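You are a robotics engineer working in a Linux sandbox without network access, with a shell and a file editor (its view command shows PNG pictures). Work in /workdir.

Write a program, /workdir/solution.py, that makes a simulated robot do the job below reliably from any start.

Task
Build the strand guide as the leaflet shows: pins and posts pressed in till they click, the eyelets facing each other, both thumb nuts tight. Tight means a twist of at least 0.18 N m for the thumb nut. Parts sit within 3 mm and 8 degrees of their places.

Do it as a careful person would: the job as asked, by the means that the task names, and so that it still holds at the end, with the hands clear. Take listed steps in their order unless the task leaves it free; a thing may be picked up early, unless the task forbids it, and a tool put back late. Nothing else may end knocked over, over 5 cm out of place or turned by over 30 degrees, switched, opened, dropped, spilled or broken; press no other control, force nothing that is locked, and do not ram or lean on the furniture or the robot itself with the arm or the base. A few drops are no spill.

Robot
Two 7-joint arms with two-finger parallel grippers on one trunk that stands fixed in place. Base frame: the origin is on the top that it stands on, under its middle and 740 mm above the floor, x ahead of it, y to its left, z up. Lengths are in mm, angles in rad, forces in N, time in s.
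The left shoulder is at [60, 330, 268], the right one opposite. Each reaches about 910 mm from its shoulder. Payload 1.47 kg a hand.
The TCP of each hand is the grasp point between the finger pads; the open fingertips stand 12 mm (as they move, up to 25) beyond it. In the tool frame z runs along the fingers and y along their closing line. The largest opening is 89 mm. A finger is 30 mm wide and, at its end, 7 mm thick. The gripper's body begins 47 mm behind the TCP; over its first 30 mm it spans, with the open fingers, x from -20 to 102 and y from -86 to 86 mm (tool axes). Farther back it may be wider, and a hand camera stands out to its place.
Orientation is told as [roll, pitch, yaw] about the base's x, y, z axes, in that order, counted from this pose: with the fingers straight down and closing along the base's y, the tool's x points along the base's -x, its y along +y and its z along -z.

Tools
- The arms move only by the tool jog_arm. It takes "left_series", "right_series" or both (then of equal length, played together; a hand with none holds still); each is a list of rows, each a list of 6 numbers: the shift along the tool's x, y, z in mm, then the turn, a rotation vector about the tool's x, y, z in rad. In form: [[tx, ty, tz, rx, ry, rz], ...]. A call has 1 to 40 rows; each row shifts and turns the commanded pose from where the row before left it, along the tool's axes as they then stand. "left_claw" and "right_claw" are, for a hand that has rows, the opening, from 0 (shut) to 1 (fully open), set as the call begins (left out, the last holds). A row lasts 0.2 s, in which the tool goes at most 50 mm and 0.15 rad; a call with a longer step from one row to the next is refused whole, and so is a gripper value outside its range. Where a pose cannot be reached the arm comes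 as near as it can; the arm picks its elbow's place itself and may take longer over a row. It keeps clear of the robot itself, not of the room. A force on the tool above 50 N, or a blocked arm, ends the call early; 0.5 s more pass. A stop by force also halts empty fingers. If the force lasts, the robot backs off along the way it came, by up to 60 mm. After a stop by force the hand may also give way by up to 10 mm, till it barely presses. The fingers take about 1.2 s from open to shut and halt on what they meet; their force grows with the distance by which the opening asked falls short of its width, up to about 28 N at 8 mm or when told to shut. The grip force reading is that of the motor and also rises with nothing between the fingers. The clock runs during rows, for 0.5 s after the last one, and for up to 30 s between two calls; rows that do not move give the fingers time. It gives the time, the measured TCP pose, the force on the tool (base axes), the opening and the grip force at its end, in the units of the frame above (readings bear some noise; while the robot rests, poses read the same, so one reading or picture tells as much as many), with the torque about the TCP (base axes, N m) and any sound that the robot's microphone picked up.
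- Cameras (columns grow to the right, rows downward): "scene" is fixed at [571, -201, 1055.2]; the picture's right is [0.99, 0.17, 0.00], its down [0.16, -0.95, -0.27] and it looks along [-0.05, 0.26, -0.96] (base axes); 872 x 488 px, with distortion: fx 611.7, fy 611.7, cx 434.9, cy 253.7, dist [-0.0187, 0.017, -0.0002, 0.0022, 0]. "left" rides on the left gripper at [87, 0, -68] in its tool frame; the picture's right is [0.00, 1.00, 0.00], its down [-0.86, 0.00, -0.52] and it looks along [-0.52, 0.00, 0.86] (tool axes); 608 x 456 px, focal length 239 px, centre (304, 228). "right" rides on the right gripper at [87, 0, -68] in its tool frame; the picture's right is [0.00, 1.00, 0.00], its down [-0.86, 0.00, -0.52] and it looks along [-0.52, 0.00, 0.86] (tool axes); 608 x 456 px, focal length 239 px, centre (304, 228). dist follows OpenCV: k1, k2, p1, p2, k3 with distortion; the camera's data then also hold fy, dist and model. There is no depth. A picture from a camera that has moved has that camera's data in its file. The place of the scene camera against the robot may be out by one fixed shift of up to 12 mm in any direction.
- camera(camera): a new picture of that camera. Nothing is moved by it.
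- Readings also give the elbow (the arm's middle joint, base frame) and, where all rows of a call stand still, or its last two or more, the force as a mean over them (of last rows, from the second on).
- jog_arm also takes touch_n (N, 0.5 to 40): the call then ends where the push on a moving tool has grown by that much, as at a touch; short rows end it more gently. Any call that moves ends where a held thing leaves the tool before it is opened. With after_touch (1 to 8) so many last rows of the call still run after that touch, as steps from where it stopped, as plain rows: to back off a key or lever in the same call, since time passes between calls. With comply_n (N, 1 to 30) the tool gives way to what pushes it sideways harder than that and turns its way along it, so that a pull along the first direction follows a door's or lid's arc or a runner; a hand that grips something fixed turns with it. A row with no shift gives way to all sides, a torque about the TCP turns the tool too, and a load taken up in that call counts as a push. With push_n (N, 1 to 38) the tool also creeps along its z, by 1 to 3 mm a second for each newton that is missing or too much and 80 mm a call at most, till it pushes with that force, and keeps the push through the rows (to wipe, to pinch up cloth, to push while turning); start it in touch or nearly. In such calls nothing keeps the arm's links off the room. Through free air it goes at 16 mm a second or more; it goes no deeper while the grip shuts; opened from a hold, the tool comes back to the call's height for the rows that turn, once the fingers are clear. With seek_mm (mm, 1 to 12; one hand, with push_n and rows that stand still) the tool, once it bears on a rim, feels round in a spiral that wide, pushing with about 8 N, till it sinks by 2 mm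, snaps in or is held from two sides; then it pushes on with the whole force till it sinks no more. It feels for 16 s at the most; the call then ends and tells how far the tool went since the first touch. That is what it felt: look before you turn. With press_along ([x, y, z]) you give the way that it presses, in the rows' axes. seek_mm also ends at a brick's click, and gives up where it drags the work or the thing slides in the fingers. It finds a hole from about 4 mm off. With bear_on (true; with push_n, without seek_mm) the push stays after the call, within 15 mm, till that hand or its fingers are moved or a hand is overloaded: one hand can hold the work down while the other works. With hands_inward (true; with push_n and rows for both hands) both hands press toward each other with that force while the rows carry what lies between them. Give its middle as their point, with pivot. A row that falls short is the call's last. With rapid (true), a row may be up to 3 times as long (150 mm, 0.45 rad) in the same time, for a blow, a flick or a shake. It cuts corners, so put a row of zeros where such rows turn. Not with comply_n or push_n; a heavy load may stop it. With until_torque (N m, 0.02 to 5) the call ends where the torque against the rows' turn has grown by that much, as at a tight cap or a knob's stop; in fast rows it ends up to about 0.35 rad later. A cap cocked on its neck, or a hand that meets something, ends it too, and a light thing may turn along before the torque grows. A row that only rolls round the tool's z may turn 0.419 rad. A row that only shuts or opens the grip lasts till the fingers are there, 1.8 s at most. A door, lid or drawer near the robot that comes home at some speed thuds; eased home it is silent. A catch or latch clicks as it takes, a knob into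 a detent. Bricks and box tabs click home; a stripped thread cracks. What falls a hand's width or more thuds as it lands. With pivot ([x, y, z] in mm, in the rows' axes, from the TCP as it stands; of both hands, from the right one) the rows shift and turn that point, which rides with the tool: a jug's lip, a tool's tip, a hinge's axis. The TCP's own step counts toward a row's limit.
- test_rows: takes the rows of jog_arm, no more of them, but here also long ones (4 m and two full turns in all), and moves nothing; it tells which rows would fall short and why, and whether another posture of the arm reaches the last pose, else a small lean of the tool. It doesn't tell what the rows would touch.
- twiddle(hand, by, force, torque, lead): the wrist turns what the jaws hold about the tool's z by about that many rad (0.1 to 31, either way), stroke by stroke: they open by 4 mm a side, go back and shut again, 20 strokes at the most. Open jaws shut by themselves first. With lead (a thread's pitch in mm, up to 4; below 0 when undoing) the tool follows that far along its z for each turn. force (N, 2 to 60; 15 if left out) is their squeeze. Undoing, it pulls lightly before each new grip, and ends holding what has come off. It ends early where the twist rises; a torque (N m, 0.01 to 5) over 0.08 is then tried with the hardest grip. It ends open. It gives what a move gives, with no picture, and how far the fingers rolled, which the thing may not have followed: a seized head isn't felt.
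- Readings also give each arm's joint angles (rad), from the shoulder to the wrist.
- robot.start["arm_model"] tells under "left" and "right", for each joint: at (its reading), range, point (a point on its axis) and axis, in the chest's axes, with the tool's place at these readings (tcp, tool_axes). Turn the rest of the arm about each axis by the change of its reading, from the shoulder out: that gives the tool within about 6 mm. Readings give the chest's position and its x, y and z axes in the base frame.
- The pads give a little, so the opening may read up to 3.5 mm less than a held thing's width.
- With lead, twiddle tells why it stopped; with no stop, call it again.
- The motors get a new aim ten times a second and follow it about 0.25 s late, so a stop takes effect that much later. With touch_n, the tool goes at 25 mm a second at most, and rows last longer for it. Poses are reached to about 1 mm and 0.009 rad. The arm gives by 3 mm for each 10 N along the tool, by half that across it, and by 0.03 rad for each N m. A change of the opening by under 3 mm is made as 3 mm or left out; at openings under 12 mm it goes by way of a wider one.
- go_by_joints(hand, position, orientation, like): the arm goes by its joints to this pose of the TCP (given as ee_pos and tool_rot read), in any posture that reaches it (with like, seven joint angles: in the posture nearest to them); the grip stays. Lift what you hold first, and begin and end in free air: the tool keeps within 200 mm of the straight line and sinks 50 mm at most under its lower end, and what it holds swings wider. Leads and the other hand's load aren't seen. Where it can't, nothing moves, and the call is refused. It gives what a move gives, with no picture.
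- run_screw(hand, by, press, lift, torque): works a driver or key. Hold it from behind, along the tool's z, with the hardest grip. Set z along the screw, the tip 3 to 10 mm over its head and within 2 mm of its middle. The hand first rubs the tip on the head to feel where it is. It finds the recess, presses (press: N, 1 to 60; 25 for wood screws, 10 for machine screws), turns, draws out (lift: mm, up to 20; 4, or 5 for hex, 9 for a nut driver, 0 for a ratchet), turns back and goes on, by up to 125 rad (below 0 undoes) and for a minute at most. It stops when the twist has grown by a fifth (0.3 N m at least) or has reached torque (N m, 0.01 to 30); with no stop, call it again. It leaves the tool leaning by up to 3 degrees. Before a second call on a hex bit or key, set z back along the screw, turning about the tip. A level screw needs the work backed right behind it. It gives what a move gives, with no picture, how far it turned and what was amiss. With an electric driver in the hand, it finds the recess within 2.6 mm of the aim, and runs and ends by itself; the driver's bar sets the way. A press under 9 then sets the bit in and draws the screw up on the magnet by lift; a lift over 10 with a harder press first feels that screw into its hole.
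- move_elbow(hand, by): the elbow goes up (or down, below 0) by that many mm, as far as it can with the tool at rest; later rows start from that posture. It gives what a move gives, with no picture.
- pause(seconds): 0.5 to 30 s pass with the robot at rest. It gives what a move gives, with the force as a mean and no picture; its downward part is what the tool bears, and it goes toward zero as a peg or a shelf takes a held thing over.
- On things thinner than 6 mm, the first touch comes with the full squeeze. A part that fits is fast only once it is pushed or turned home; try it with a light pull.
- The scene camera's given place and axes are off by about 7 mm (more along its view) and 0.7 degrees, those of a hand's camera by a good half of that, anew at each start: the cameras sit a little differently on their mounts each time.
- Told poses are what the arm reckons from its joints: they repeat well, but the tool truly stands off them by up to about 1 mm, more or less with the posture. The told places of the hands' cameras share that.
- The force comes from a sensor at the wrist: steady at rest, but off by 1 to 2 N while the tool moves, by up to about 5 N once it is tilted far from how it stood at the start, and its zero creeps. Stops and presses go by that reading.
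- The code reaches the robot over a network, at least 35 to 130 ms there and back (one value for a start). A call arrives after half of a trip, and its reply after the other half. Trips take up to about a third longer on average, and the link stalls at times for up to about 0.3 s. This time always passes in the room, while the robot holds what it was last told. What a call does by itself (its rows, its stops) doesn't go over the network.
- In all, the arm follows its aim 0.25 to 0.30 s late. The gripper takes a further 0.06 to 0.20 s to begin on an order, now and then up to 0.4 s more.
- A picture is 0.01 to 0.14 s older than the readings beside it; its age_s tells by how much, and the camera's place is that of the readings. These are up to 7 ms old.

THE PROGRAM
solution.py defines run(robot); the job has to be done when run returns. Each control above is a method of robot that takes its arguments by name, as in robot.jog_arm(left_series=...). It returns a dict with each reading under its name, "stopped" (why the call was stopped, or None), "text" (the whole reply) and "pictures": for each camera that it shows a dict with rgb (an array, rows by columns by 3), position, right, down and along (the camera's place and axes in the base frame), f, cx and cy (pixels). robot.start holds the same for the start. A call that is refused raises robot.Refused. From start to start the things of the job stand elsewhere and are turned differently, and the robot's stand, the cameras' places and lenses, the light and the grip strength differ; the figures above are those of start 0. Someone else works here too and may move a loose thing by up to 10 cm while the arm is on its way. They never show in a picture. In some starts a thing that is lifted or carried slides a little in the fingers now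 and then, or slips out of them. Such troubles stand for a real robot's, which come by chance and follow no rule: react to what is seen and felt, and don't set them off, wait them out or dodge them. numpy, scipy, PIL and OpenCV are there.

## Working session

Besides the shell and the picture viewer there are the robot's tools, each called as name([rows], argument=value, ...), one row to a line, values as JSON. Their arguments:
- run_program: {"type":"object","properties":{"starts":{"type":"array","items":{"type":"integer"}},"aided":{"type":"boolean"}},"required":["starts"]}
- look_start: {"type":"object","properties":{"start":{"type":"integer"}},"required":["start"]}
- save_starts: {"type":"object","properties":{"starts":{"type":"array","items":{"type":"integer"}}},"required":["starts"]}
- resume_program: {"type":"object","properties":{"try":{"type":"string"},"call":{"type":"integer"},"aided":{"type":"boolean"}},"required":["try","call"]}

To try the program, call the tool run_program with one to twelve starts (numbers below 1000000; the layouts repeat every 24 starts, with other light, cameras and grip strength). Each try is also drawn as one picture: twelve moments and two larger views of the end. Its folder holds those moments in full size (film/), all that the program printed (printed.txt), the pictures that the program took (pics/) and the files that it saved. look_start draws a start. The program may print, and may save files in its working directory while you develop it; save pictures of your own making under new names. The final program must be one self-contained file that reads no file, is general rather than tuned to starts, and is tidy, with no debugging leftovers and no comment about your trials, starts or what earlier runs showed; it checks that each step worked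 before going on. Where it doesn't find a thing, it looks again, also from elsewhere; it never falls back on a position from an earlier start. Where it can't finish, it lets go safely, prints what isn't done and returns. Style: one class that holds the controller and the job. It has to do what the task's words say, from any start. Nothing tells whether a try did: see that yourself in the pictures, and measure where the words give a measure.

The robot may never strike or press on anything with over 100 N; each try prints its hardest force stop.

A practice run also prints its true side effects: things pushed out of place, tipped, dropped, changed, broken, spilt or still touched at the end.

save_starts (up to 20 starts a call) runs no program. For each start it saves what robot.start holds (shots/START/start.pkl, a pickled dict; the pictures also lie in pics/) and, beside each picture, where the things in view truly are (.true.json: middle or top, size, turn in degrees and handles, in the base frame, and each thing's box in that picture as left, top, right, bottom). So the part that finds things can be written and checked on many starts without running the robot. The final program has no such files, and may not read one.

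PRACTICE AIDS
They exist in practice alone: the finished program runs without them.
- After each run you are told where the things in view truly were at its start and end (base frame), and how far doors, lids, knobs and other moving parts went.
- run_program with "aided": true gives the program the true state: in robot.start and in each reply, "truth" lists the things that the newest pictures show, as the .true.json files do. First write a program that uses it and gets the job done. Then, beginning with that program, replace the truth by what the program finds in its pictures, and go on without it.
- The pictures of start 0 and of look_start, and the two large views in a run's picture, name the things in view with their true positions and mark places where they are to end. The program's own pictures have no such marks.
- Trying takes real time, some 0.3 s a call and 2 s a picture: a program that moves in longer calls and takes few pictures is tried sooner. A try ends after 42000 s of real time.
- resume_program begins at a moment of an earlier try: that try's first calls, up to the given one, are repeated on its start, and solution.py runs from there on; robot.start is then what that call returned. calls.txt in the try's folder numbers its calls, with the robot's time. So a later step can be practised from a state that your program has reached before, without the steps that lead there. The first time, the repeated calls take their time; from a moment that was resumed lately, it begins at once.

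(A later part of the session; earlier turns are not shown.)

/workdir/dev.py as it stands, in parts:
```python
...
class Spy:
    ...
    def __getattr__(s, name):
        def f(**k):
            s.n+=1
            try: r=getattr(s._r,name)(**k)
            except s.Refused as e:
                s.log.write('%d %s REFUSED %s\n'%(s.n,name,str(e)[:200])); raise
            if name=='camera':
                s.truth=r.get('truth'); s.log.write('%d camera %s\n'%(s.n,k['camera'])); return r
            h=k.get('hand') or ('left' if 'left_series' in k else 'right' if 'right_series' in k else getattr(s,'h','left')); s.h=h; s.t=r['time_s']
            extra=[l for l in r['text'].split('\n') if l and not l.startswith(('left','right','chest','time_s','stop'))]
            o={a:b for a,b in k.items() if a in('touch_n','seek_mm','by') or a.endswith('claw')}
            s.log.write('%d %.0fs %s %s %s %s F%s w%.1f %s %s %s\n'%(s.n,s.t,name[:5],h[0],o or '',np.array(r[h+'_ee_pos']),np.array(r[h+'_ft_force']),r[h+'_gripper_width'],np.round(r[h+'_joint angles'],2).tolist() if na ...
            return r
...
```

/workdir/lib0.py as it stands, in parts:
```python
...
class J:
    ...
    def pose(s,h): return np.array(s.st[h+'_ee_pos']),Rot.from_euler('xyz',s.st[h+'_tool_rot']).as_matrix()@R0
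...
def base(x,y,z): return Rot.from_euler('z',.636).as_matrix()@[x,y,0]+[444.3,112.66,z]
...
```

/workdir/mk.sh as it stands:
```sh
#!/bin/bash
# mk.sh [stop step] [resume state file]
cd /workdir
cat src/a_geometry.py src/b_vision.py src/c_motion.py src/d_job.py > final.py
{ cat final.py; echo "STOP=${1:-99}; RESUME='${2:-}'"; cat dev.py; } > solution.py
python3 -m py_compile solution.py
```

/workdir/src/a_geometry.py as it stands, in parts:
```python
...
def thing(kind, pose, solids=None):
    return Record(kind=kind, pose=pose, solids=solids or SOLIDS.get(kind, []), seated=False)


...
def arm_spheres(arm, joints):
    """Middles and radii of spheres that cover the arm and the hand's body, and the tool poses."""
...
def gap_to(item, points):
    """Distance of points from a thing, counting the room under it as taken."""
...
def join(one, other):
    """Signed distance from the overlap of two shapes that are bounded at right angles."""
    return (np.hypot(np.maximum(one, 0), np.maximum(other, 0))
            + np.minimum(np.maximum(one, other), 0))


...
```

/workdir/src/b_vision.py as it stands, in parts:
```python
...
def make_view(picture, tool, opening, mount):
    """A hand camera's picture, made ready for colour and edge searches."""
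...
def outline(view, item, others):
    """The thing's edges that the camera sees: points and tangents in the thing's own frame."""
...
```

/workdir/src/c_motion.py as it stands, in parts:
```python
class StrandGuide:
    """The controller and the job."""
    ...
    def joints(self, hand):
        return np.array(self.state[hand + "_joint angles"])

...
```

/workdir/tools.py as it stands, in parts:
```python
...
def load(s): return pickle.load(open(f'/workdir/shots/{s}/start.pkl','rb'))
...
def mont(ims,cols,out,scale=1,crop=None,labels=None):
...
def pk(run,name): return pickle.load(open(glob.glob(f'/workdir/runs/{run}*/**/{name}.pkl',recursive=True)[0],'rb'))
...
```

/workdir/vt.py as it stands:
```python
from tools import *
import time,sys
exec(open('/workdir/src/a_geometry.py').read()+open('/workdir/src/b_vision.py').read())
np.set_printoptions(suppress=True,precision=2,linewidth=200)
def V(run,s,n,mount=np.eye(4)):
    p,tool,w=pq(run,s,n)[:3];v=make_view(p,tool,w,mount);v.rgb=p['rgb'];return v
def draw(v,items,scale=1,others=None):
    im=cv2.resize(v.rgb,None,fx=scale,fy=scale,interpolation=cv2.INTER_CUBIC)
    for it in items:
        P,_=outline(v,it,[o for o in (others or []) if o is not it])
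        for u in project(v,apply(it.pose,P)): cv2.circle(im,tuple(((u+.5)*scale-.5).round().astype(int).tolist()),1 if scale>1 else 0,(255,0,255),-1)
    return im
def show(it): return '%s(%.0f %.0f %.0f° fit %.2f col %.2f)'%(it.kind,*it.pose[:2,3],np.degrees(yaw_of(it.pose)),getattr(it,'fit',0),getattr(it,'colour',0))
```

```bash
cd /workdir && cut -c1-330 runs/021_start0/log.txt | grep -v "camera"; ls runs/021_start0/pics | tail -4; ls runs/021_start0/v | tr '\n' ' '
```

```text
1 1s jog_a l  [382.2 260.7 400.2] F[-0.1  0.3  0. ] w88.8   
2 3s jog_a r  [ 549.8 -330.1  400.7] F[-0.4 -0.2  0.1] w88.8   
3 8s go_by r  [ 560.4 -429.5  449.6] F[-0.5 -0.3  0.8] w88.8 [-0.67, 0.01, 0.37, 1.46, 0.23, 1.48, -0.9]  
4 9s pause r  [ 560.3 -429.6  449.8] F[-0.6 -0.3  0.8] w88.8   
5 12s go_by l  [338.3 264.5 654.5] F[0.1 0.5 1.3] w88.8 [0.01, -0.34, -0.01, 1.12, 0.26, 2.05, -0.54]  
6 14s pause l  [338.4 264.6 654.4] F[-0.3  0.5  1.4] w88.8   
8 15s go_by l  [559.7 430.2 449.8] F[-0.2  0.   1.1] w88.8 [-0.24, 0.01, -0.07, 1.46, 0.24, 1.49, -0.91]  
9 16s pause l  [559.6 430.3 450.2] F[-0.1 -0.1  1.1] w88.8   
10 19s go_by r  [ 425.6 -139.4  633.1] F[-0.4  1.   1.1] w88.8 [-0.0, -0.08, 0.1, 1.08, 0.62, 1.89, -1.02]  
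11 20s pause r  [ 425.6 -139.3  633.1] F[-0.4  1.   1. ] w88.8   
13 27s go_by r  [435.3 122.1 191.8] F[-0.9 -0.7  0.1] w88.8 [0.9, 0.45, 0.04, 1.54, -0.18, 1.19, 1.87]  
14 28s pause r  [435.3 122.1 191.7] F[-0.8 -0.7  0.1] w88.8   
16 30s go_by r  [390.   94.7 134.8] F[-0.3 -1.5  0.9] w88.8 [0.92, 0.18, 0.03, 2.21, -0.5, 0.48, 1.01]  
17 31s pause r  [390.5  94.8 134.7] F[-0.4 -1.5  0.7] w88.8   
19 33s go_by r  [421.2 135.1 104.8] F[-0.9 -0.5 -0.2] w88.8 [0.96, 0.56, 0.0, 1.64, -0.17, 1.0, 1.93]  
20 34s pause r  [421.3 134.7 104.8] F[-0.9 -0.5 -0.1] w88.8   
22 40s go_by r  [463.5 119.4 144.1] F[-0.4  0.2 -0.7] w88.8 [0.77, 0.64, 0.07, 1.36, 0.03, 1.27, -2.68]  
23 42s pause r  [463.4 119.4 143.9] F[-0.5  0.3 -0.6] w88.8   
# mount right [-1.  -1.2 -2.6] [0.07, 0.02, 0.09] base(444.1 112.4 0.0 36.4° f0.36) true-est [-0.1  0.6  0. ] tilt 0 yaw 36.0
25 45s go_by r  [ 559.7 -429.8  450.1] F[-0.3 -0.7  0.5] w88.8 [-0.24, 0.0, -0.07, 1.47, 0.24, 1.48, -0.91]  
26 46s pause r  [ 559.7 -429.8  450.4] F[-0.3 -0.7  0.5] w88.8   
27 49s go_by l  [416.3 159.5 184.8] F[-0.2  0.7  1.3] w88.8 [0.36, -0.38, 0.0, 2.65, 0.42, 0.61, -0.99]  
28 50s pause l  [416.5 159.6 184.6] F[-0.3  0.8  1.3] w88.8   
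30 54s go_by l  [403.4  79.9 134.6] F[0.1 0.2 0.3] w88.8 [0.63, -0.02, 0.15, 2.39, -0.53, 0.81, 1.86]  
31 55s pause l  [403.3  79.9 134.6] F[-0.1  0.3  0.3] w88.8   
33 59s go_by l  [421.6 137.1 104.8] F[-0.3 -0.3  0.4] w88.8 [0.55, -0.07, -0.08, 2.56, 0.12, 0.52, -0.5]  
34 60s pause l  [421.6 136.8 104.8] F[-0.4 -0.1  0.4] w88.8   
36 63s go_by l  [492.  142.  133.7] F[ 0.5 -0.1  0.6] w88.8 [0.22, 0.31, 0.07, 1.91, 0.27, 1.2, -2.46]  
37 64s pause l  [492.1 141.9 134.1] F[0.7 0.2 0.5] w88.8   
# mount left [ 2.  -2.1  1.5] [0.16, -0.05, -0.18] base(444.7 112.0 0.0 36.6° f0.36) true-est [-0.7  1.   0. ] tilt 0 yaw 36.0
39 67s go_by l  [713.7 321.8 194.2] F[-0.4  0.1  1.3] w88.8 [-0.11, 0.59, 0.01, 1.38, 0.41, 1.11, -1.49]  
40 68s pause l  [713.7 321.5 194.7] F[-0.1  0.1  1.3] w88.8   
42 70s go_by l  [559.7 430.3 450.1] F[0.  0.3 0.3] w88.8 [-0.27, 0.0, -0.04, 1.47, 0.24, 1.48, -0.91]  
43 72s pause l  [560.  430.1 449.6] F[-0.2  0.   0.8] w88.8   
44 74s go_by r  [ 301.4 -199.3  194.2] F[-0.2  1.4  0. ] w88.8 [0.24, -0.58, -0.02, 2.68, 0.38, 1.19, -2.04]  
45 75s pause r  [ 301.7 -198.9  194.5] F[-0.3  1.4  0.2] w88.8   
# survey leaflet(290.4 153.7 -0.2 52.3° f0.68) base(444.7 112.0 0.0 36.6° f0.36) tray(737.1 275.0 0.0 49.5° f0.49) tray(277.3 -156.8 0.0 -140.3° f0.40) post(729.5 235.5 5.0 48.5° f0.54) post(774.6 288.8 5.0 47.8° f0.54) guard(687.1 318.2 20.0 49.4° f0.60) sleeve(822.4 244.6 4.0 0.0° f0.58) sleeve(780.7 195.8 4.0 0.0° f0.51) nut(
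# ==== step 0 pin (30, 16.5) after call 46
# plan pin(293.1 -31.6 5.0 0.0° f0.46) right False cost 0.0 lean 0.00 head 90
47 78s jog_a r {'right_claw': 0.2927927927927928} [ 301.7 -198.9  194.4] F[-0.3  1.3  0.1] w26.0   
48 81s go_by r  [293.1 -31.2 130.5] F[-0.7 -0.3  0. ] w26.0 [0.89, -0.16, 0.02, 2.51, 0.0, 0.78, -0.66]  
49 82s pause r  [293.  -31.7 130.6] F[-0.6 -0.2  0. ] w26.0   
50 83s jog_a r  [293.1 -31.5  89.2] F[-0.6 -0.3  0. ] w26.0   
52 84s jog_a r  [293.3 -31.   76.5] F[-0.4  0.1 -0.1] w26.0   
53 85s jog_a r  [293.  -30.1  76.8] F[-0.9  0.1 -0.2] w26.0   
54 87s jog_a r {'touch_n': 8} [293.3 -29.7  47.2] F[-0.8 -0.1 -0.3] w26.0   
55 88s jog_a r {'right_claw': 0.0} [293.3 -29.7  47.1] F[-0.8 -0.2 -0.3] w8.0   
56 90s jog_a r  [293.1 -30.1 130.2] F[-0.5 -0.2 -0.1] w8.0   
57 94s go_by r  [459.4 142.2 130. ] F[-0.5 -0.5 -0.4] w8.0 [0.88, 0.59, -0.01, 1.5, 0.0, 1.04, 2.15]  
58 95s pause r  [459.3 142.  129.8] F[-0.4 -0.4 -0.4] w8.0   
# base base(444.1 112.4 0.0 36.5° f0.36) true-est [-0.1  0.6  0. ] tilt 0 yaw 36.0
# load pin(459.2 142.6 87.7 -163.4° f0.21) slid [0. 0. 0.] true-est [-0.2  0.4  0.3] tilt 0 yaw -122.0
60 97s jog_a r  [458.5 142.5  69.9] F[-0.4 -0.1 -0.6] w8.0   
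# base base(444.1 112.6 0.0 36.4° f0.36) true-est [-0.1  0.4  0. ] tilt 0 yaw 36.0
# load pin(458.4 143.1 27.8 -163.4° f0.36) slid [0. 0. 0.] true-est [-0.4  0.9  0.2] tilt 0 yaw -122.0
62 98s jog_a r  [458.6 142.7  64.1] F[-0.8  0.2 -0.2] w8.0   
# feed level 50.1
63 100s jog_a r {'touch_n': 4} [458.8 142.8  56.5] F[-0.2  0.1 -0.7] w8.0  stopped in row 6 (right hand): the force on the tool changed by as much as was asked; the commanded pose now lies on the row's line, as far along as t 
64 101s jog_a r  [458.8 142.8  56.5] F[-1.1 -1.   2.2] w8.0   
65 102s jog_a r  [458.8 142.8  56.5] F[-1.7 -1.6  4. ] w8.0   
66 104s jog_a r  [458.7 142.7  56.2] F[-1.4 -1.4  5.6] w8.0   
67 104s jog_a r  [458.9 142.5  55.6] F[-2.5 -1.3  8.5] w8.0   
68 106s jog_a r  [458.5 142.5  54.8] F[-2.7 -2.1 11.6] w8.0   
69 107s jog_a r  [458.6 142.4  54.1] F[-1.6 -1.2 13.7] w8.0   
70 108s jog_a r  [458.4 142.3  51.1] F[-1.   0.6 12.6] w8.0   heard: snap
71 109s jog_a r  [458.5 142.4  50.1] F[-1.8 -1.2 14.8] w8.0   
72 110s jog_a r  [458.4 142.2  50.2] F[4.1 6.1 3.2] w8.0   
73 111s jog_a r  [458.5 142.3  50.2] F[0.2 1.7 3.1] w8.0   
74 112s jog_a r  [458.5 142.4  50.2] F[0.5 1.3 2.7] w8.0   
75 113s jog_a r  [458.6 142.5  50.2] F[-0.5  2.3  2.2] w8.0   
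76 114s jog_a r  [458.6 142.5  50.2] F[ 0.3  1.7 -1.4] w8.0   
77 115s jog_a r {'right_claw': 0.24774774774774774} [458.8 142.5  51.2] F[-0.5 -0.2  0.2] w21.6   
78 117s jog_a r  [459.1 141.9 131.1] F[-0.3  0.  -0.1] w21.6   
# base base(444.0 112.3 0.0 36.5° f0.36) true-est [0.  0.7 0. ] tilt 0 yaw 37.0
# confirm pin(458.3 143.4 8.0 36.5° f0.36) pin(458.2 142.9 8.0 36.5° f0.35) true-est [-0.3  0.6  0. ] tilt 0 yaw -123.0
# ==== step 1 pin (-30, 16.5) after call 79
# plan pin(255.4 -64.2 5.0 0.0° f0.39) right False cost 0.0 lean 0.00 head 80
80 118s jog_a r {'right_claw': 0.2927927927927928} [459.1 142.  130.8] F[-0.3  0.1 -0.1] w25.6   
81 122s go_by r  [255.5 -64.6 130.3] F[-0.7  0.  -0.4] w25.6 [0.93, -0.33, 0.01, 2.68, 0.0, 0.79, -0.46]  
82 123s pause r  [255.8 -64.5 130.3] F[-0.8  0.  -0.4] w25.6   
83 124s jog_a r  [255.8 -64.7  89. ] F[-1.1 -0.3 -0.1] w25.6   
85 126s jog_a r  [255.  -62.8  77.1] F[-0.4 -0.2  0.3] w25.6   
86 128s jog_a r {'touch_n': 8} [255.2 -63.3  46.7] F[-0.4 -0.1  0. ] w25.6   
87 129s jog_a r {'right_claw': 0.0} [255.2 -63.4  46.6] F[-0.7  0.   0. ] w8.0   
88 131s jog_a r  [256.1 -62.8 130.2] F[-0.8 -0.2 -0.3] w8.0   
89 134s go_by r  [410.  108.3 130. ] F[-0.5 -0.3 -0.8] w8.0 [0.9, 0.4, -0.0, 1.8, -0.0, 0.93, 1.49]  
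90 135s pause r  [409.9 108.2 130.5] F[-0.6 -0.1 -0.4] w8.0   
# base base(444.1 112.0 0.0 36.5° f0.36) true-est [-0.1  1.   0. ] tilt 0 yaw 37.0
# load pin(410.4 108.0 88.9 -113.3° f0.16) slid [0. 0. 0.] true-est [-0.3 -0.   0.1] tilt 0 yaw -72.0
92 137s jog_a r  [410.2 107.2  69.5] F[-0.5 -0.2 -0.4] w8.0   
# base base(443.9 112.5 0.0 36.4° f0.36) true-est [0.1 0.5 0. ] tilt 0 yaw 37.0
# load pin(410.7 107.0 27.9 -113.3° f0.20) slid [0. 0. 0.] true-est [-0.6 -0.   0.1] tilt 0 yaw -72.0
94 138s jog_a r  [409.9 108.3  63.3] F[-0.7 -0.5 -0.1] w8.0   
# feed level 49.6
95 140s jog_a r {'touch_n': 4} [410.5 108.   58.5] F[-0.5 -0.2 -0.4] w8.0  stopped in row 4 (right hand): the force on the tool changed by as much as was asked; the commanded pose now lies on the row's line, as far along as t 
96 141s jog_a r  [410.5 108.   58.2] F[-1.1 -0.7  1.6] w8.0   
97 142s jog_a r  [410.6 108.1  57.5] F[-1.4 -1.3  2.9] w8.0   
98 143s jog_a r  [410.5 108.   57.1] F[-0.9 -1.4  4.7] w8.0   
99 144s jog_a r  [410.7 108.1  56.3] F[-1.3 -1.8  6.3] w8.0   
100 145s jog_a r  [410.7 108.   55.8] F[-2.6 -2.3 10.2] w8.0   
101 146s jog_a r  [410.4 108.   54.8] F[-2.2 -2.1 12.7] w8.0   
102 147s jog_a r  [410.5 107.7  54.2] F[-2.7 -3.3 16.4] w8.0   
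103 148s jog_a r  [410.3 107.5  53.7] F[-2.2 -2.9 19.1] w8.0   
104 149s jog_a r  [410.2 107.5  52.8] F[-1.8 -1.9 22.1] w8.0   
105 150s jog_a r  [410.1 107.5  49. ] F[-0.3  0.7  0.6] w8.0  stopped in row 2 (right hand): the force on the tool passed its limit at 50 N (the readings are from after the stop); the commanded pose is now the me heard: snap
106 151s jog_a r  [410.1 107.5  49. ] F[-2.  -1.2  4.4] w8.0   
107 152s jog_a r  [410.1 107.5  49. ] F[-0.6  0.5  0.5] w8.0   
108 153s jog_a r {'right_claw': 0.24774774774774774} [409.1 107.2  48.9] F[-0.4  0.3 -0.1] w21.6   
109 155s jog_a r  [409.2 106.2 130.3] F[-1.  -0.1 -0.2] w21.6   
# base base(443.8 112.2 0.0 36.5° f0.36) true-est [0.2 0.8 0. ] tilt 0 yaw 37.0
# confirm pin(409.9 107.6 8.0 36.5° f0.20) pin(410.2 107.6 8.0 36.5° f0.35) true-est [0.1 0.4 0. ] tilt 1 yaw -72.0
# ==== step 2 pin (60, -16.5) after call 110
# TROUBLE dev stop
111 156s jog_a l  [559.8 430.2 449.6] F[0.  0.1 0.6] w88.8   
112 157s jog_a r  [409.2 106.1 130.1] F[-1.2 -0.2 -0.3] w21.6   
113 161s go_by r  [ 559.5 -430.4  450.4] F[-0.6 -0.9  0.5] w21.6 [-0.11, 0.0, -0.2, 1.47, 0.24, 1.48, -0.91]  
114 162s pause r  [ 559.8 -429.9  450.2] F[-0.6 -0.8  0.5] w21.6   
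113_right.json
113_right.png
132_right.json
132_right.png
110.pkl 12.pkl 15.pkl 18.pkl 21.pkl 24.pkl 29.pkl 32.pkl 35.pkl 38.pkl 41.pkl 46.pkl 51.pkl 59.pkl 61.pkl 7.pkl 79.pkl 84.pkl 91.pkl 93.pkl 
```

```bash
cd /workdir && python3 - <<'EOF'
p='dev.py'; s=open(p).read()
s=s.replace("s.truth=r.get('truth'); s.log","s.truth=r.get('truth'); os.makedirs('v',exist_ok=True); cv2.imwrite('v/%d.png'%s.n,np.asarray(r['pictures'][k['camera']]['rgb'],np.uint8)[...,::-1]); s.log")
s=s.replace("(r['stopped'] or '')[:150]","(r['stopped'] or '').replace('the force on the tool','F').split('; the commanded')[0][:110]")
s=s.replace("o={a:b for a,b","o={a.split('_')[0] if 'claw' not in a else 'claw':round(b,2) for a,b")
open(p,'w').write(s)
EOF
cat >> vt.py <<'EOF'
def W(run,s,n):
    d=pickle.load(open(f'/workdir/runs/{run}_start{s}/v/{n}.pkl','rb')); rgb=cv2.imread(f'/workdir/runs/{run}_start{s}/v/{n}.png')[...,::-1].copy()
    T=d['told']; v=make_view(dict(right=T[:3,0],down=T[:3,1],along=T[:3,2],position=T[:3,3],f=d['f'],cx=304,cy=228,rgb=rgb),d['tool'],d['opening'],d['mount']); v.rgb=rgb; v.d=Record(**d); v.n=n; return v
def calls(run,s): return sorted(int(os.path.basename(f)[:-4]) for f in glob.glob(f'/workdir/runs/{run}_start{s}/v/*.pkl'))
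EOF
cat > sm.py <<'EOF'
import sys,glob,re
for d in sorted(glob.glob('/workdir/runs/%s_*'%sys.argv[1]),key=lambda x:int(x.split('start')[1])):
    L=open(d+'/log.txt').read().split('\n'); step='-'; out=[]; seeks=[]; hard=0; pk=[]; prev=0
    for l in L:
        if l.startswith('# ===='): step=l.split()[3]
        elif 'TROUBLE' in l or 'REFUSED' in l or 'Error' in l or 'leant' in l or 'thud' in l or 'crack' in l or 'left the' in l: out.append('  [%s] %s'%(step,re.sub(r'\[.*?\]','',l)[:170]))
        if "'seek'" in l: seeks.append(step)
        if 'passed its limit' in l: hard+=1
        if 'snap' in l: pk.append('%.0f'%prev)
        m=re.search(r' F\[(.*?)\]',l)
        if m: prev=float(m.group(1).split()[2])
    print(d.split('/')[-1],'last step',step,'seeks',','.join(seeks),'hard',hard,'snapF',','.join(pk))
    for o in out[:int(sys.argv[2]) if len(sys.argv)>2 else 8]: print(o)
EOF
./mk.sh
```

```text
(no output)
```

run_program(starts=[0,1,2,3], aided=true)

```text
start 0: the program ran to its end; ended at 379 s after 279 calls; force stops 0; side effects: sg roller1 is still touched; picture: runs/022_start0/film.png
truly, at the start (base frame, mm): strand guide base middle [444.0, 113.0, 29.0], turned 36.0 degrees; grooved roller middle [266.0, -274.0, 11.0], turned 41.0 degrees; grooved roller middle [327.0, -221.0, 11.0], turned 41.0 degrees; grooved roller middle [387.0, -168.0, 11.0], turned 41.0 degrees; grooved roller middle [247.0, -191.0, 11.0], turned 41.0 degrees; grooved roller middle [307.0, -138.0, 11.0], turned 41.0 degrees; spacer sleeve middle [780.0, 197.0, 15.0], turned 49.0 degrees; spacer sleeve middle [822.0, 245.0, 15.0], turned 49.0 degrees; roller guard middle [685.0, 321.0, 33.0], turned 49.0 degrees; axle pin middle [143.0, -163.0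, 25.0], turned 41.0 degrees; axle pin middle [180.0, -130.0, 25.0], turned 41.0 degrees; axle pin middle [218.0, -97.0, 25.0], turned 41.0 degrees; axle pin middle [256.0, -64.0, 25.0], turned 41.0 degrees; axle pin middle [293.0, -31.0, 25.0], turned 41.0 degrees; eyelet post middle [729.0, 237.0, 22.0], turned 49.0 degrees; thumb nut middle [731.0, 155.0, 12.0], turned 49.0 degrees
truly, at the end (base frame, mm): strand guide base middle [435.0, 117.0, 29.0], turned 34.0 degrees; grooved roller middle [266.0, -274.0, 11.0], turned 41.0 degrees; grooved roller middle [564.0, 427.0, 430.0], turned 76.0 degrees; grooved roller middle [401.0, 114.0, 31.0], turned 67.0 degrees; grooved roller middle [247.0, -191.0, 11.0], turned 41.0 degrees; grooved roller middle [451.0, 148.0, 31.0], turned 156.0 degrees; spacer sleeve middle [780.0, 197.0, 15.0], turned 49.0 degrees; spacer sleeve middle [822.0, 245.0, 15.0], turned 49.0 degrees; roller guard middle [685.0, 321.0, 33.0], turned 49.0 degrees; axle pin middle [394.0, 70.0, 28.0], turned -86.0 degrees; axle pin middle [444.0, 104.0, 28.0], turned -5.0 degrees; axle pin middle [494.0, 137.0, 28.0], turned 115.0 degrees; axle pin middle [401.0, 114.0, 28.0], turned -175.0 degrees; axle pin middle [451.0, 148.0, 28.0], turned 125.0 degrees; eyelet post middle [729.0, 237.0, 22.0], turned 49.0 degrees; thumb nut middle [731.0, 155.0, 12.0], turned 49.0 degrees
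Stopped: the base is not where it was. Not done: roller, roller, roller, post, post, sleeve, sleeve, guard, nut, nut.
t=379 calls=279

start 1: the program ran to its end; ended at 38 s after 25 calls; force stops 0; side effects: none; picture: runs/022_start1/film.png
truly, at the start (base frame, mm): strand guide base middle [427.0, 151.0, 29.0], turned 43.0 degrees; grooved roller middle [270.0, -263.0, 11.0], turned 39.0 degrees; grooved roller middle [332.0, -213.0, 11.0], turned 39.0 degrees; grooved roller middle [394.0, -163.0, 11.0], turned 39.0 degrees; grooved roller middle [254.0, -180.0, 11.0], turned 39.0 degrees; grooved roller middle [316.0, -130.0, 11.0], turned 39.0 degrees; spacer sleeve middle [771.0, 208.0, 15.0], turned 53.0 degrees; spacer sleeve middle [810.0, 259.0, 15.0], turned 53.0 degrees; roller guard middle [668.0, 325.0, 33.0], turned 53.0 degrees; axle pin middle [151.0, -148.0, 25.0], turned 39.0 degrees; axle pin middle [189.0, -116.0, 25.0], turned 39.0 degrees; axle pin middle [228.0, -85.0, 25.0], turned 39.0 degrees; axle pin middle [267.0, -53.0, 25.0], turned 39.0 degrees; axle pin middle [306.0, -22.0, 25.0], turned 39.0 degrees; eyelet post middle [717.0, 245.0, 22.0], turned 53.0 degrees; thumb nut middle [726.0, 164.0, 12.0], turned 53.0 degrees
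truly, at the end (base frame, mm): strand guide base middle [427.0, 151.0, 29.0], turned 43.0 degrees; grooved roller middle [270.0, -263.0, 11.0], turned 39.0 degrees; grooved roller middle [332.0, -213.0, 11.0], turned 39.0 degrees; grooved roller middle [394.0, -163.0, 11.0], turned 39.0 degrees; grooved roller middle [254.0, -180.0, 11.0], turned 39.0 degrees; grooved roller middle [316.0, -130.0, 11.0], turned 39.0 degrees; spacer sleeve middle [771.0, 208.0, 15.0], turned 53.0 degrees; spacer sleeve middle [810.0, 259.0, 15.0], turned 53.0 degrees; roller guard middle [668.0, 325.0, 33.0], turned 53.0 degrees; axle pin middle [151.0, -148.0, 25.0], turned 39.0 degrees; axle pin middle [189.0, -116.0, 25.0], turned 39.0 degrees; axle pin middle [228.0, -85.0, 25.0], turned 39.0 degrees; axle pin middle [267.0, -53.0, 25.0], turned 39.0 degrees; axle pin middle [306.0, -22.0, 25.0], turned 39.0 degrees; eyelet post middle [717.0, 245.0, 22.0], turned 53.0 degrees; thumb nut middle [726.0, 164.0, 12.0], turned 53.0 degrees
Stopped: the base is not in sight. Not done: pin, pin, pin, pin, pin, roller, roller, roller, roller, roller, post, post, sleeve, sleeve, guard, nut, nut.
t=38 calls=25

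start 2: the program ran to its end; ended at 385 s after 273 calls; force stops 0; side effects: sg roller1 is still touched; picture: runs/022_start2/film.png
truly, at the start (base frame, mm): strand guide base middle [455.0, 130.0, 29.0], turned 57.0 degrees; grooved roller middle [247.0, -273.0, 11.0], turned 38.0 degrees; grooved roller middle [310.0, -223.0, 11.0], turned 38.0 degrees; grooved roller middle [373.0, -173.0, 11.0], turned 38.0 degrees; grooved roller middle [232.0, -189.0, 11.0], turned 38.0 degrees; grooved roller middle [295.0, -139.0, 11.0], turned 38.0 degrees; spacer sleeve middle [758.0, 187.0, 15.0], turned 40.0 degrees; spacer sleeve middle [806.0, 228.0, 15.0], turned 40.0 degrees; roller guard middle [683.0, 324.0, 33.0], turned 40.0 degrees; axle pin middle [129.0, -156.0, 25.0], turned 38.0 degrees; axle pin middle [169.0, -125.0, 25.0], turned 38.0 degrees; axle pin middle [208.0, -94.0, 25.0], turned 38.0 degrees; axle pin middle [247.0, -63.0, 25.0], turned 38.0 degrees; axle pin middle [286.0, -32.0, 25.0], turned 38.0 degrees; eyelet post middle [713.0, 235.0, 22.0], turned 40.0 degrees; thumb nut middle [703.0, 154.0, 12.0], turned 40.0 degrees
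truly, at the end (base frame, mm): strand guide base middle [455.0, 130.0, 29.0], turned 57.0 degrees; grooved roller middle [247.0, -273.0, 11.0], turned 38.0 degrees; grooved roller middle [570.0, -424.0, 423.0], turned 113.0 degrees; grooved roller middle [424.0, 114.0, 31.0], turned 77.0 degrees; grooved roller middle [232.0, -189.0, 11.0], turned 38.0 degrees; grooved roller middle [457.0, 164.0, 31.0], turned 76.0 degrees; spacer sleeve middle [758.0, 187.0, 15.0], turned 40.0 degrees; spacer sleeve middle [806.0, 228.0, 15.0], turned 40.0 degrees; roller guard middle [683.0, 324.0, 33.0], turned 40.0 degrees; axle pin middle [435.0, 71.0, 28.0], turned -12.0 degrees; axle pin middle [468.0, 121.0, 28.0], turned -55.0 degrees; axle pin middle [501.0, 171.0, 28.0], turned 16.0 degrees; axle pin middle [424.0, 114.0, 28.0], turned 94.0 degrees; axle pin middle [457.0, 164.0, 28.0], turned 135.0 degrees; eyelet post middle [713.0, 235.0, 22.0], turned 40.0 degrees; thumb nut middle [703.0, 154.0, 12.0], turned 40.0 degrees
Stopped: the base is not where it was. Not done: roller, roller, roller, post, post, sleeve, sleeve, guard, nut, nut.
t=385 calls=273

start 3: the program ran to its end; ended at 510 s after 381 calls; force stops 0; side effects: sg roller0 is still touched; picture: runs/022_start3/film.png
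truly, at the start (base frame, mm): strand guide base middle [451.0, 139.0, 29.0], turned 30.0 degrees; grooved roller middle [302.0, -280.0, 11.0], turned 44.0 degrees; grooved roller middle [360.0, -225.0, 11.0], turned 44.0 degrees; grooved roller middle [418.0, -170.0, 11.0], turned 44.0 degrees; grooved roller middle [279.0, -198.0, 11.0], turned 44.0 degrees; grooved roller middle [337.0, -143.0, 11.0], turned 44.0 degrees; spacer sleeve middle [793.0, 204.0, 15.0], turned 55.0 degrees; spacer sleeve middle [830.0, 256.0, 15.0], turned 55.0 degrees; roller guard middle [687.0, 318.0, 33.0], turned 55.0 degrees; axle pin middle [174.0, -174.0, 25.0], turned 44.0 degrees; axle pin middle [210.0, -140.0, 25.0], turned 44.0 degrees; axle pin middle [246.0, -106.0, 25.0], turned 44.0 degrees; axle pin middle [283.0, -71.0, 25.0], turned 44.0 degrees; axle pin middle [319.0, -37.0, 25.0], turned 44.0 degrees; eyelet post middle [738.0, 238.0, 22.0], turned 55.0 degrees; thumb nut middle [749.0, 158.0, 12.0], turned 55.0 degrees
truly, at the end (base frame, mm): strand guide base middle [448.0, 136.0, 29.0], turned 30.0 degrees; grooved roller middle [568.0, -425.0, 429.0], turned 101.0 degrees; grooved roller middle [508.0, 151.0, 31.0], turned 75.0 degrees; grooved roller middle [414.0, 135.0, 31.0], turned -147.0 degrees; grooved roller middle [456.0, 121.0, 31.0], turned 163.0 degrees; grooved roller middle [466.0, 165.0, 31.0], turned 153.0 degrees; spacer sleeve middle [793.0, 204.0, 15.0], turned 55.0 degrees; spacer sleeve middle [830.0, 256.0, 15.0], turned 55.0 degrees; roller guard middle [687.0, 318.0, 33.0], turned 55.0 degrees; axle pin middle [404.0, 92.0, 28.0], turned 123.0 degrees; axle pin middle [457.0, 122.0, 28.0], turned -57.0 degrees; axle pin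 middle [509.0, 151.0, 28.0], turned 93.0 degrees; axle pin middle [414.0, 135.0, 28.0], turned 173.0 degrees; axle pin middle [466.0, 165.0, 28.0], turned -68.0 degrees; eyelet post middle [738.0, 238.0, 22.0], turned 55.0 degrees; thumb nut middle [749.0, 158.0, 12.0], turned 55.0 degrees
Stopped: the base is not where it was. Not done: roller, post, post, sleeve, sleeve, guard, nut, nut.
t=510 calls=381
```

```bash
cd /workdir; python3 sm.py 022
```

```text
022_start0 last step 7 seeks 4 hard 0 snapF 12,20,14,16,18
  [4] 178 go_by_joints REFUSED it found no way there; nothing moved
  [7] # TROUBLE the base is not where it was
022_start1 last step - seeks  hard 0 snapF 
  [-] 8 13s go_by l   F w88.8  stopped (left hand): the arm was blocked the left upper arm leant on something, up to 17 N
  [-] # TROUBLE the base is not in sight
022_start2 last step 7 seeks 2 hard 0 snapF 15,16,20,14,8
  [7] # TROUBLE the base is not where it was
022_start3 last step 9 seeks 0 hard 0 snapF 13,11,16,13,11
  [9] # TROUBLE the base is not where it was
```

```bash
cd /workdir && head -12 runs/022_start1/log.txt | cut -c1-200; grep "# plan\|# base\|# confirm" runs/022_start0/log.txt | cut -c1-130 | awk '/plan/||/confirm/{print;next}{print "   ",$6,$8,$9,$10,$11}' | paste -sd' ' | sed 's/# plan/\n# plan/g' | cut -c1-260; python3 - <<'EOF'
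from vt import *
ims=[];labs=[]
for s in [0,2,3]:
    v=W('022',s,calls('022',s)[-1]); d=v.d
    ims.append(draw(v,[d.base],1,d.parts+[d.leaflet]));labs.append('%d %s'%(s,d.caller))
for n in calls('022',1)[-3:]:
    v=W('022',1,n); d=v.d
    ims.append(draw(v,[d.base,d.leaflet],1,[d.leaflet]));labs.append('1 %d'%n)
mont(ims,3,'tmp/m.png',1,labels=labs)
EOF
```

```text
1 1s jog_a l  [373.6 272.  400.1] F[ 0.  -0.4  0. ] w88.8   
2 3s jog_a r  [ 663.5 -329.5  398.5] F[ 0.  -0.2 -0.1] w88.8   
3 7s go_by r  [ 559.9 -429.8  449.7] F[ 0.8 -0.4  0.1] w88.8 [-0.46, 0.01, 0.16, 1.46, 0.24, 1.49, -0.91]  
4 8s pause r  [ 560.2 -429.5  450. ] F[ 1.  -0.3  0.1] w88.8   
5 11s go_by l  [345.6 271.  655. ] F[-0.3 -0.8 -0.3] w88.8 [-0.08, -0.28, -0.02, 1.05, 0.35, 2.12, -0.74]  
6 12s pause l  [345.6 271.  654.8] F[-0.3 -0.9 -0.2] w88.8   
7 camera left
8 13s go_by l  [526.1 384.1 511.7] F[-1.6 -0.9  2. ] w88.8 [-0.15, -0.05, -0.1, 1.34, 0.26, 1.66, -0.86] stopped (left hand): the arm was blocked the left upper arm leant on something, up to 17 N
9 14s pause l  [526.6 384.4 509.1] F[ 0.1 -0.8 -0.2] w88.8   
10 16s go_by r  [ 424.5 -137.8  634.3] F[1.  0.9 0.6] w88.8 [0.08, -0.09, 0.04, 1.09, 0.61, 1.88, -1.01]  
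11 17s pause r  [ 425.4 -138.6  633.2] F[1.1 0.7 0.6] w88.8   
12 camera right

# plan pin(292.9 -31.5 5.0 0.0° f0.43) left False cost 0.0 lean 0.00 head -160     36.8° true-est [-0.5 1. -0.     36.8° true-est [-0.6 1.2 0.     37.0° true-est [-0.1 0.9 0. # confirm pin(458.1 143.4 8.0 37.0° f0.35) pin(458.4 143.6 8.0 37.0° f0.31) true-est 
# plan pin(255.3 -64.3 5.0 0.0° f0.41) left False cost 0.0 lean 0.00 head -180     37.1° true-est [0.3 1. 0.     37.0° true-est [ 0.1 0.7     36.4° true-est [-0.2 1.6 0. # confirm pin(407.2 108.9 8.0 36.4° f0.32) pin(407.5 109.1 8.0 36.4° f0.28) true-est [-0.2
# plan pin(217.2 -96.4 5.0 0.0° f0.57) left False cost 0.0 lean 0.00 head -180     36.4° true-est [-0.8 1.4 0.     36.4° true-est [-0.9 1.3 0.     36.4° true-est [-0.9 1.5 0. # confirm pin(500.0 135.8 8.0 36.4° f0.20) pin(499.8 135.6 8.0 36.4° f0.38) true-est 
# plan pin(179.6 -129.6 5.0 0.0° f0.60) left False cost 0.9 lean -0.20 head 0     36.3° true-est [-0.4 1.6 0.     36.3° true-est [-0.5 1.5 0.     35.9° true-est [0.7 1.6 0. # confirm pin(449.0 101.1 8.0 35.9° f0.32) pin(449.5 101.1 8.0 35.9° f0.33) true-est [0
# plan pin(142.6 -162.6 5.0 0.0° f0.53) left False cost 3.2 lean 0.52 head -180     35.8° true-est [0. 1.4 0.     35.8° true-est [-0.1 1. 0.     34.1° true-est [-0.7 0.6 0. # confirm pin(395.3 69.1 8.0 34.1° f0.34) pin(394.5 68.5 8.0 34.1° f0.44) true-est [-1.
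# plan roller(306.8 -138.3 4.0 0.0° f0.76) left False cost 0.0 lean 0.00 head -180     34.3° true-est [-0.3 0.8 0.     34.3° true-est [-0.4 0.6 0.     34.3° true-est [-0.5 0.7 0. # confirm roller(451.0 146.9 24.0 34.3° f0.58) roller(450.9 147.4 24.0 34.3° f0.7
# plan roller(386.5 -168.4 4.0 0.0° f0.66) left False cost 0.0 lean 0.00 head -70     34.3° true-est [-0.1 0.8 0.     34.3° true-est [-0.3 0.6 0.     34.3° true-est [-0.3 0.7 0. # confirm roller(401.2 113.0 24.0 34.3° f0.57) roller(401.0 113.6 24.0 34.3° f0.73
# plan roller(326.1 -221.0 4.0 0.0° f0.73) left False cost 0.0 lean 0.00 head -70     34.3° true-est [-0.8 0.7 0.     34.3° true-est [-0.8 0.7 0.
```

View /workdir/tmp/m.png

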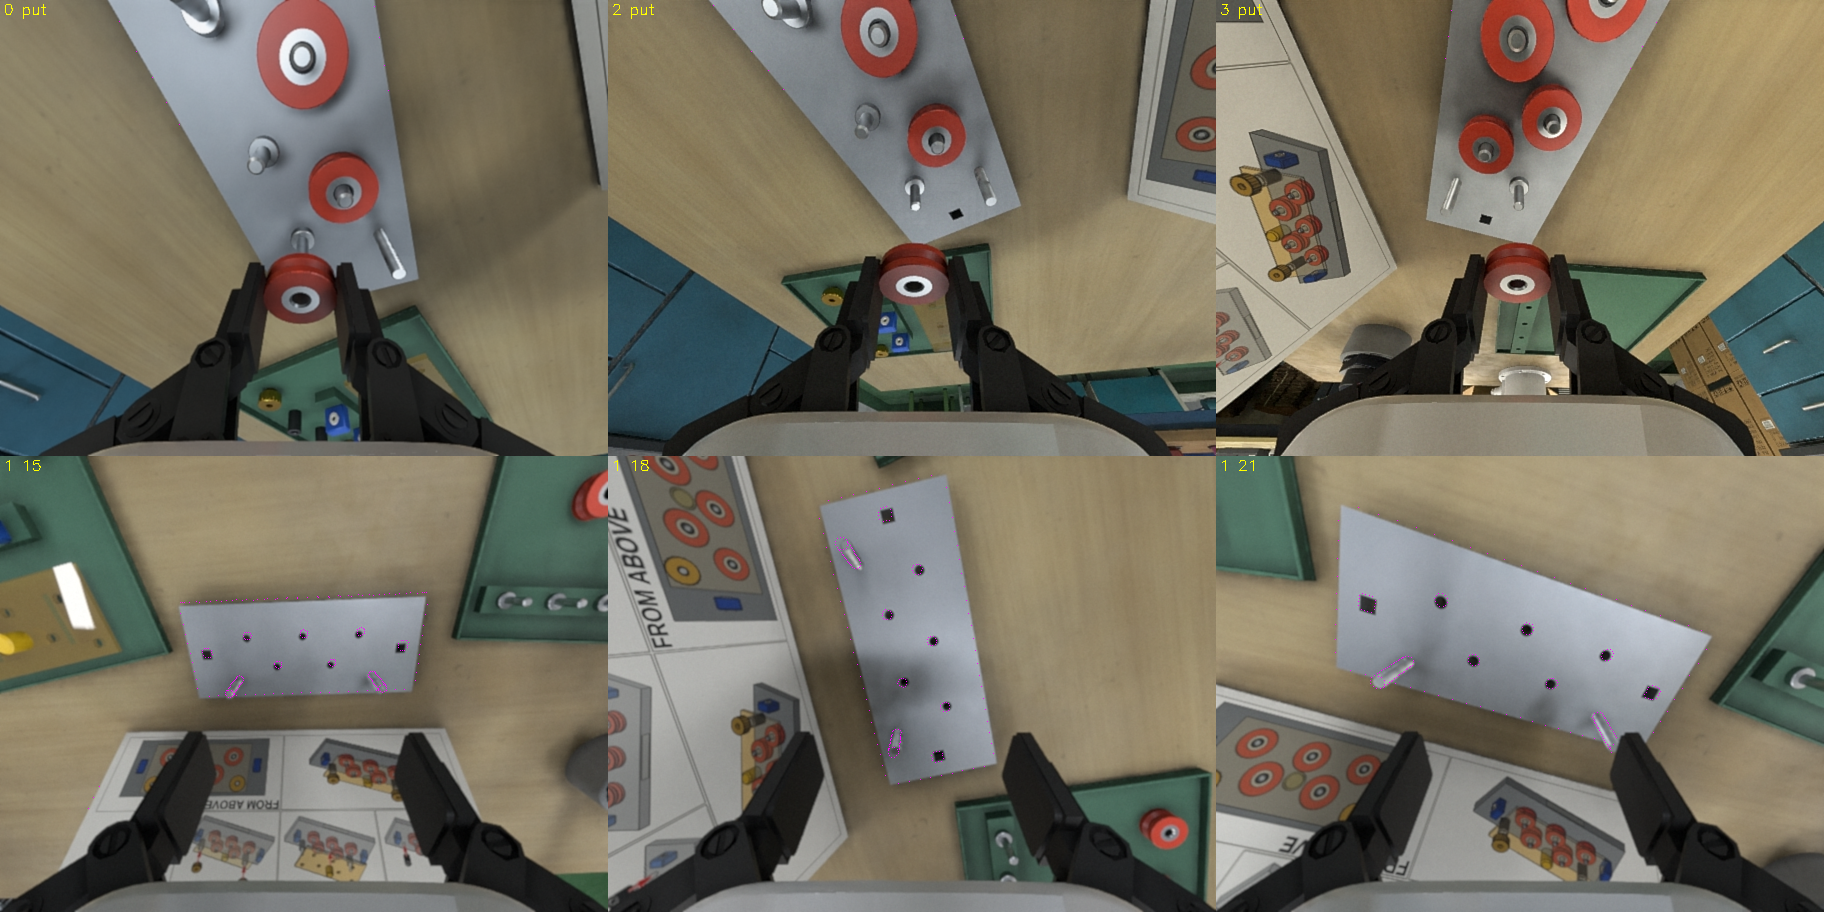

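```bash
cd /workdir && python3 - <<'EOF'
from vt import *
exec(open('src/c_motion.py').read())
v=W('022',1,21); d=v.d
print(show(d.leaflet),d.leaflet.pose[:3,3])
class R: start=load(1)
j=StrandGuide(R); print(R.start['chest position'],j.arms['left'].point[0], j.joints('left'))
for q in ([-0.15,-0.05,-0.1,1.34,0.26,1.66,-0.86],[-0.08,-0.28,-0.02,1.05,0.35,2.12,-0.74],[-.24,0,0,1.46,.24,1.49,-.9],[0.2,-.05,-.4,1.34,.26,1.66,-.86]):
    m,r,_=arm_spheres(j.arms['left'],np.array([q])); print((gap_to(d.leaflet,m)-r)[0,:6], m[0,:2])
for s in [0,2,3]:
    v=W('022',s,calls('022',s)[-1]); d=v.d
    b=thing('base',d.base.pose); O=d.parts+d.trays+[d.leaflet]
    print(len(outline(v,b,O)[0]),len(outline(v,b,[])[0]),[len(outline(v,b,[o])[0]) for o in O])
ims=[]
for s in [0,2,3]:
    v=W('022',s,calls('022',s)[-1]); d=v.d
    ims.append(draw(v,[d.base],2,d.parts+[d.leaflet])[:640,200:1000])
v=W('022',1,7);ims.append(cv2.resize(v.rgb,None,fx=1.3,fy=1.3))
mont(ims,2,'tmp/m.png',.8)
EOF
```

```text
leaflet(375 248 41° fit 0.65 col 0.69) [374.95 247.58   1.04]
[0.1, 0.0, 268.0] [ 60. 330.   0.] [ 0.74 -0.61 -0.41  2.25 -0.23  1.46 -2.71]
[ 18.63  64.37 104.68 146.2  194.84 247.11] [[ 68.32 275.62 268.  ]
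 [ 63.64 269.85 377.77]]
[ 20.92  74.84 112.84 155.93 205.18 257.75] [[ 64.5  275.18 268.  ]
 [ 34.62 267.76 373.63]]
[ 16.17  61.17 102.83 143.82 192.22 244.39] [[ 73.18 276.58 268.  ]
 [ 74.37 271.72 377.91]]
[ 32.79  75.02 105.59 147.4  196.21 248.59] [[ 49.18 276.1  268.  ]
 [ 42.8  272.28 377.77]]
9 31 [31, 31, 31, 31, 31, 31, 31, 31, 31, 31, 31, 19, 31, 31, 21, 31, 19, 31, 31, 31]
7 19 [19, 19, 19, 19, 19, 19, 19, 19, 19, 19, 19, 12, 19, 19, 14, 19, 12, 19, 19, 19]
6 14 [14, 14, 14, 14, 14, 14, 14, 14, 6, 14, 14, 14, 14, 14, 14, 14, 6, 14, 14, 14]
```

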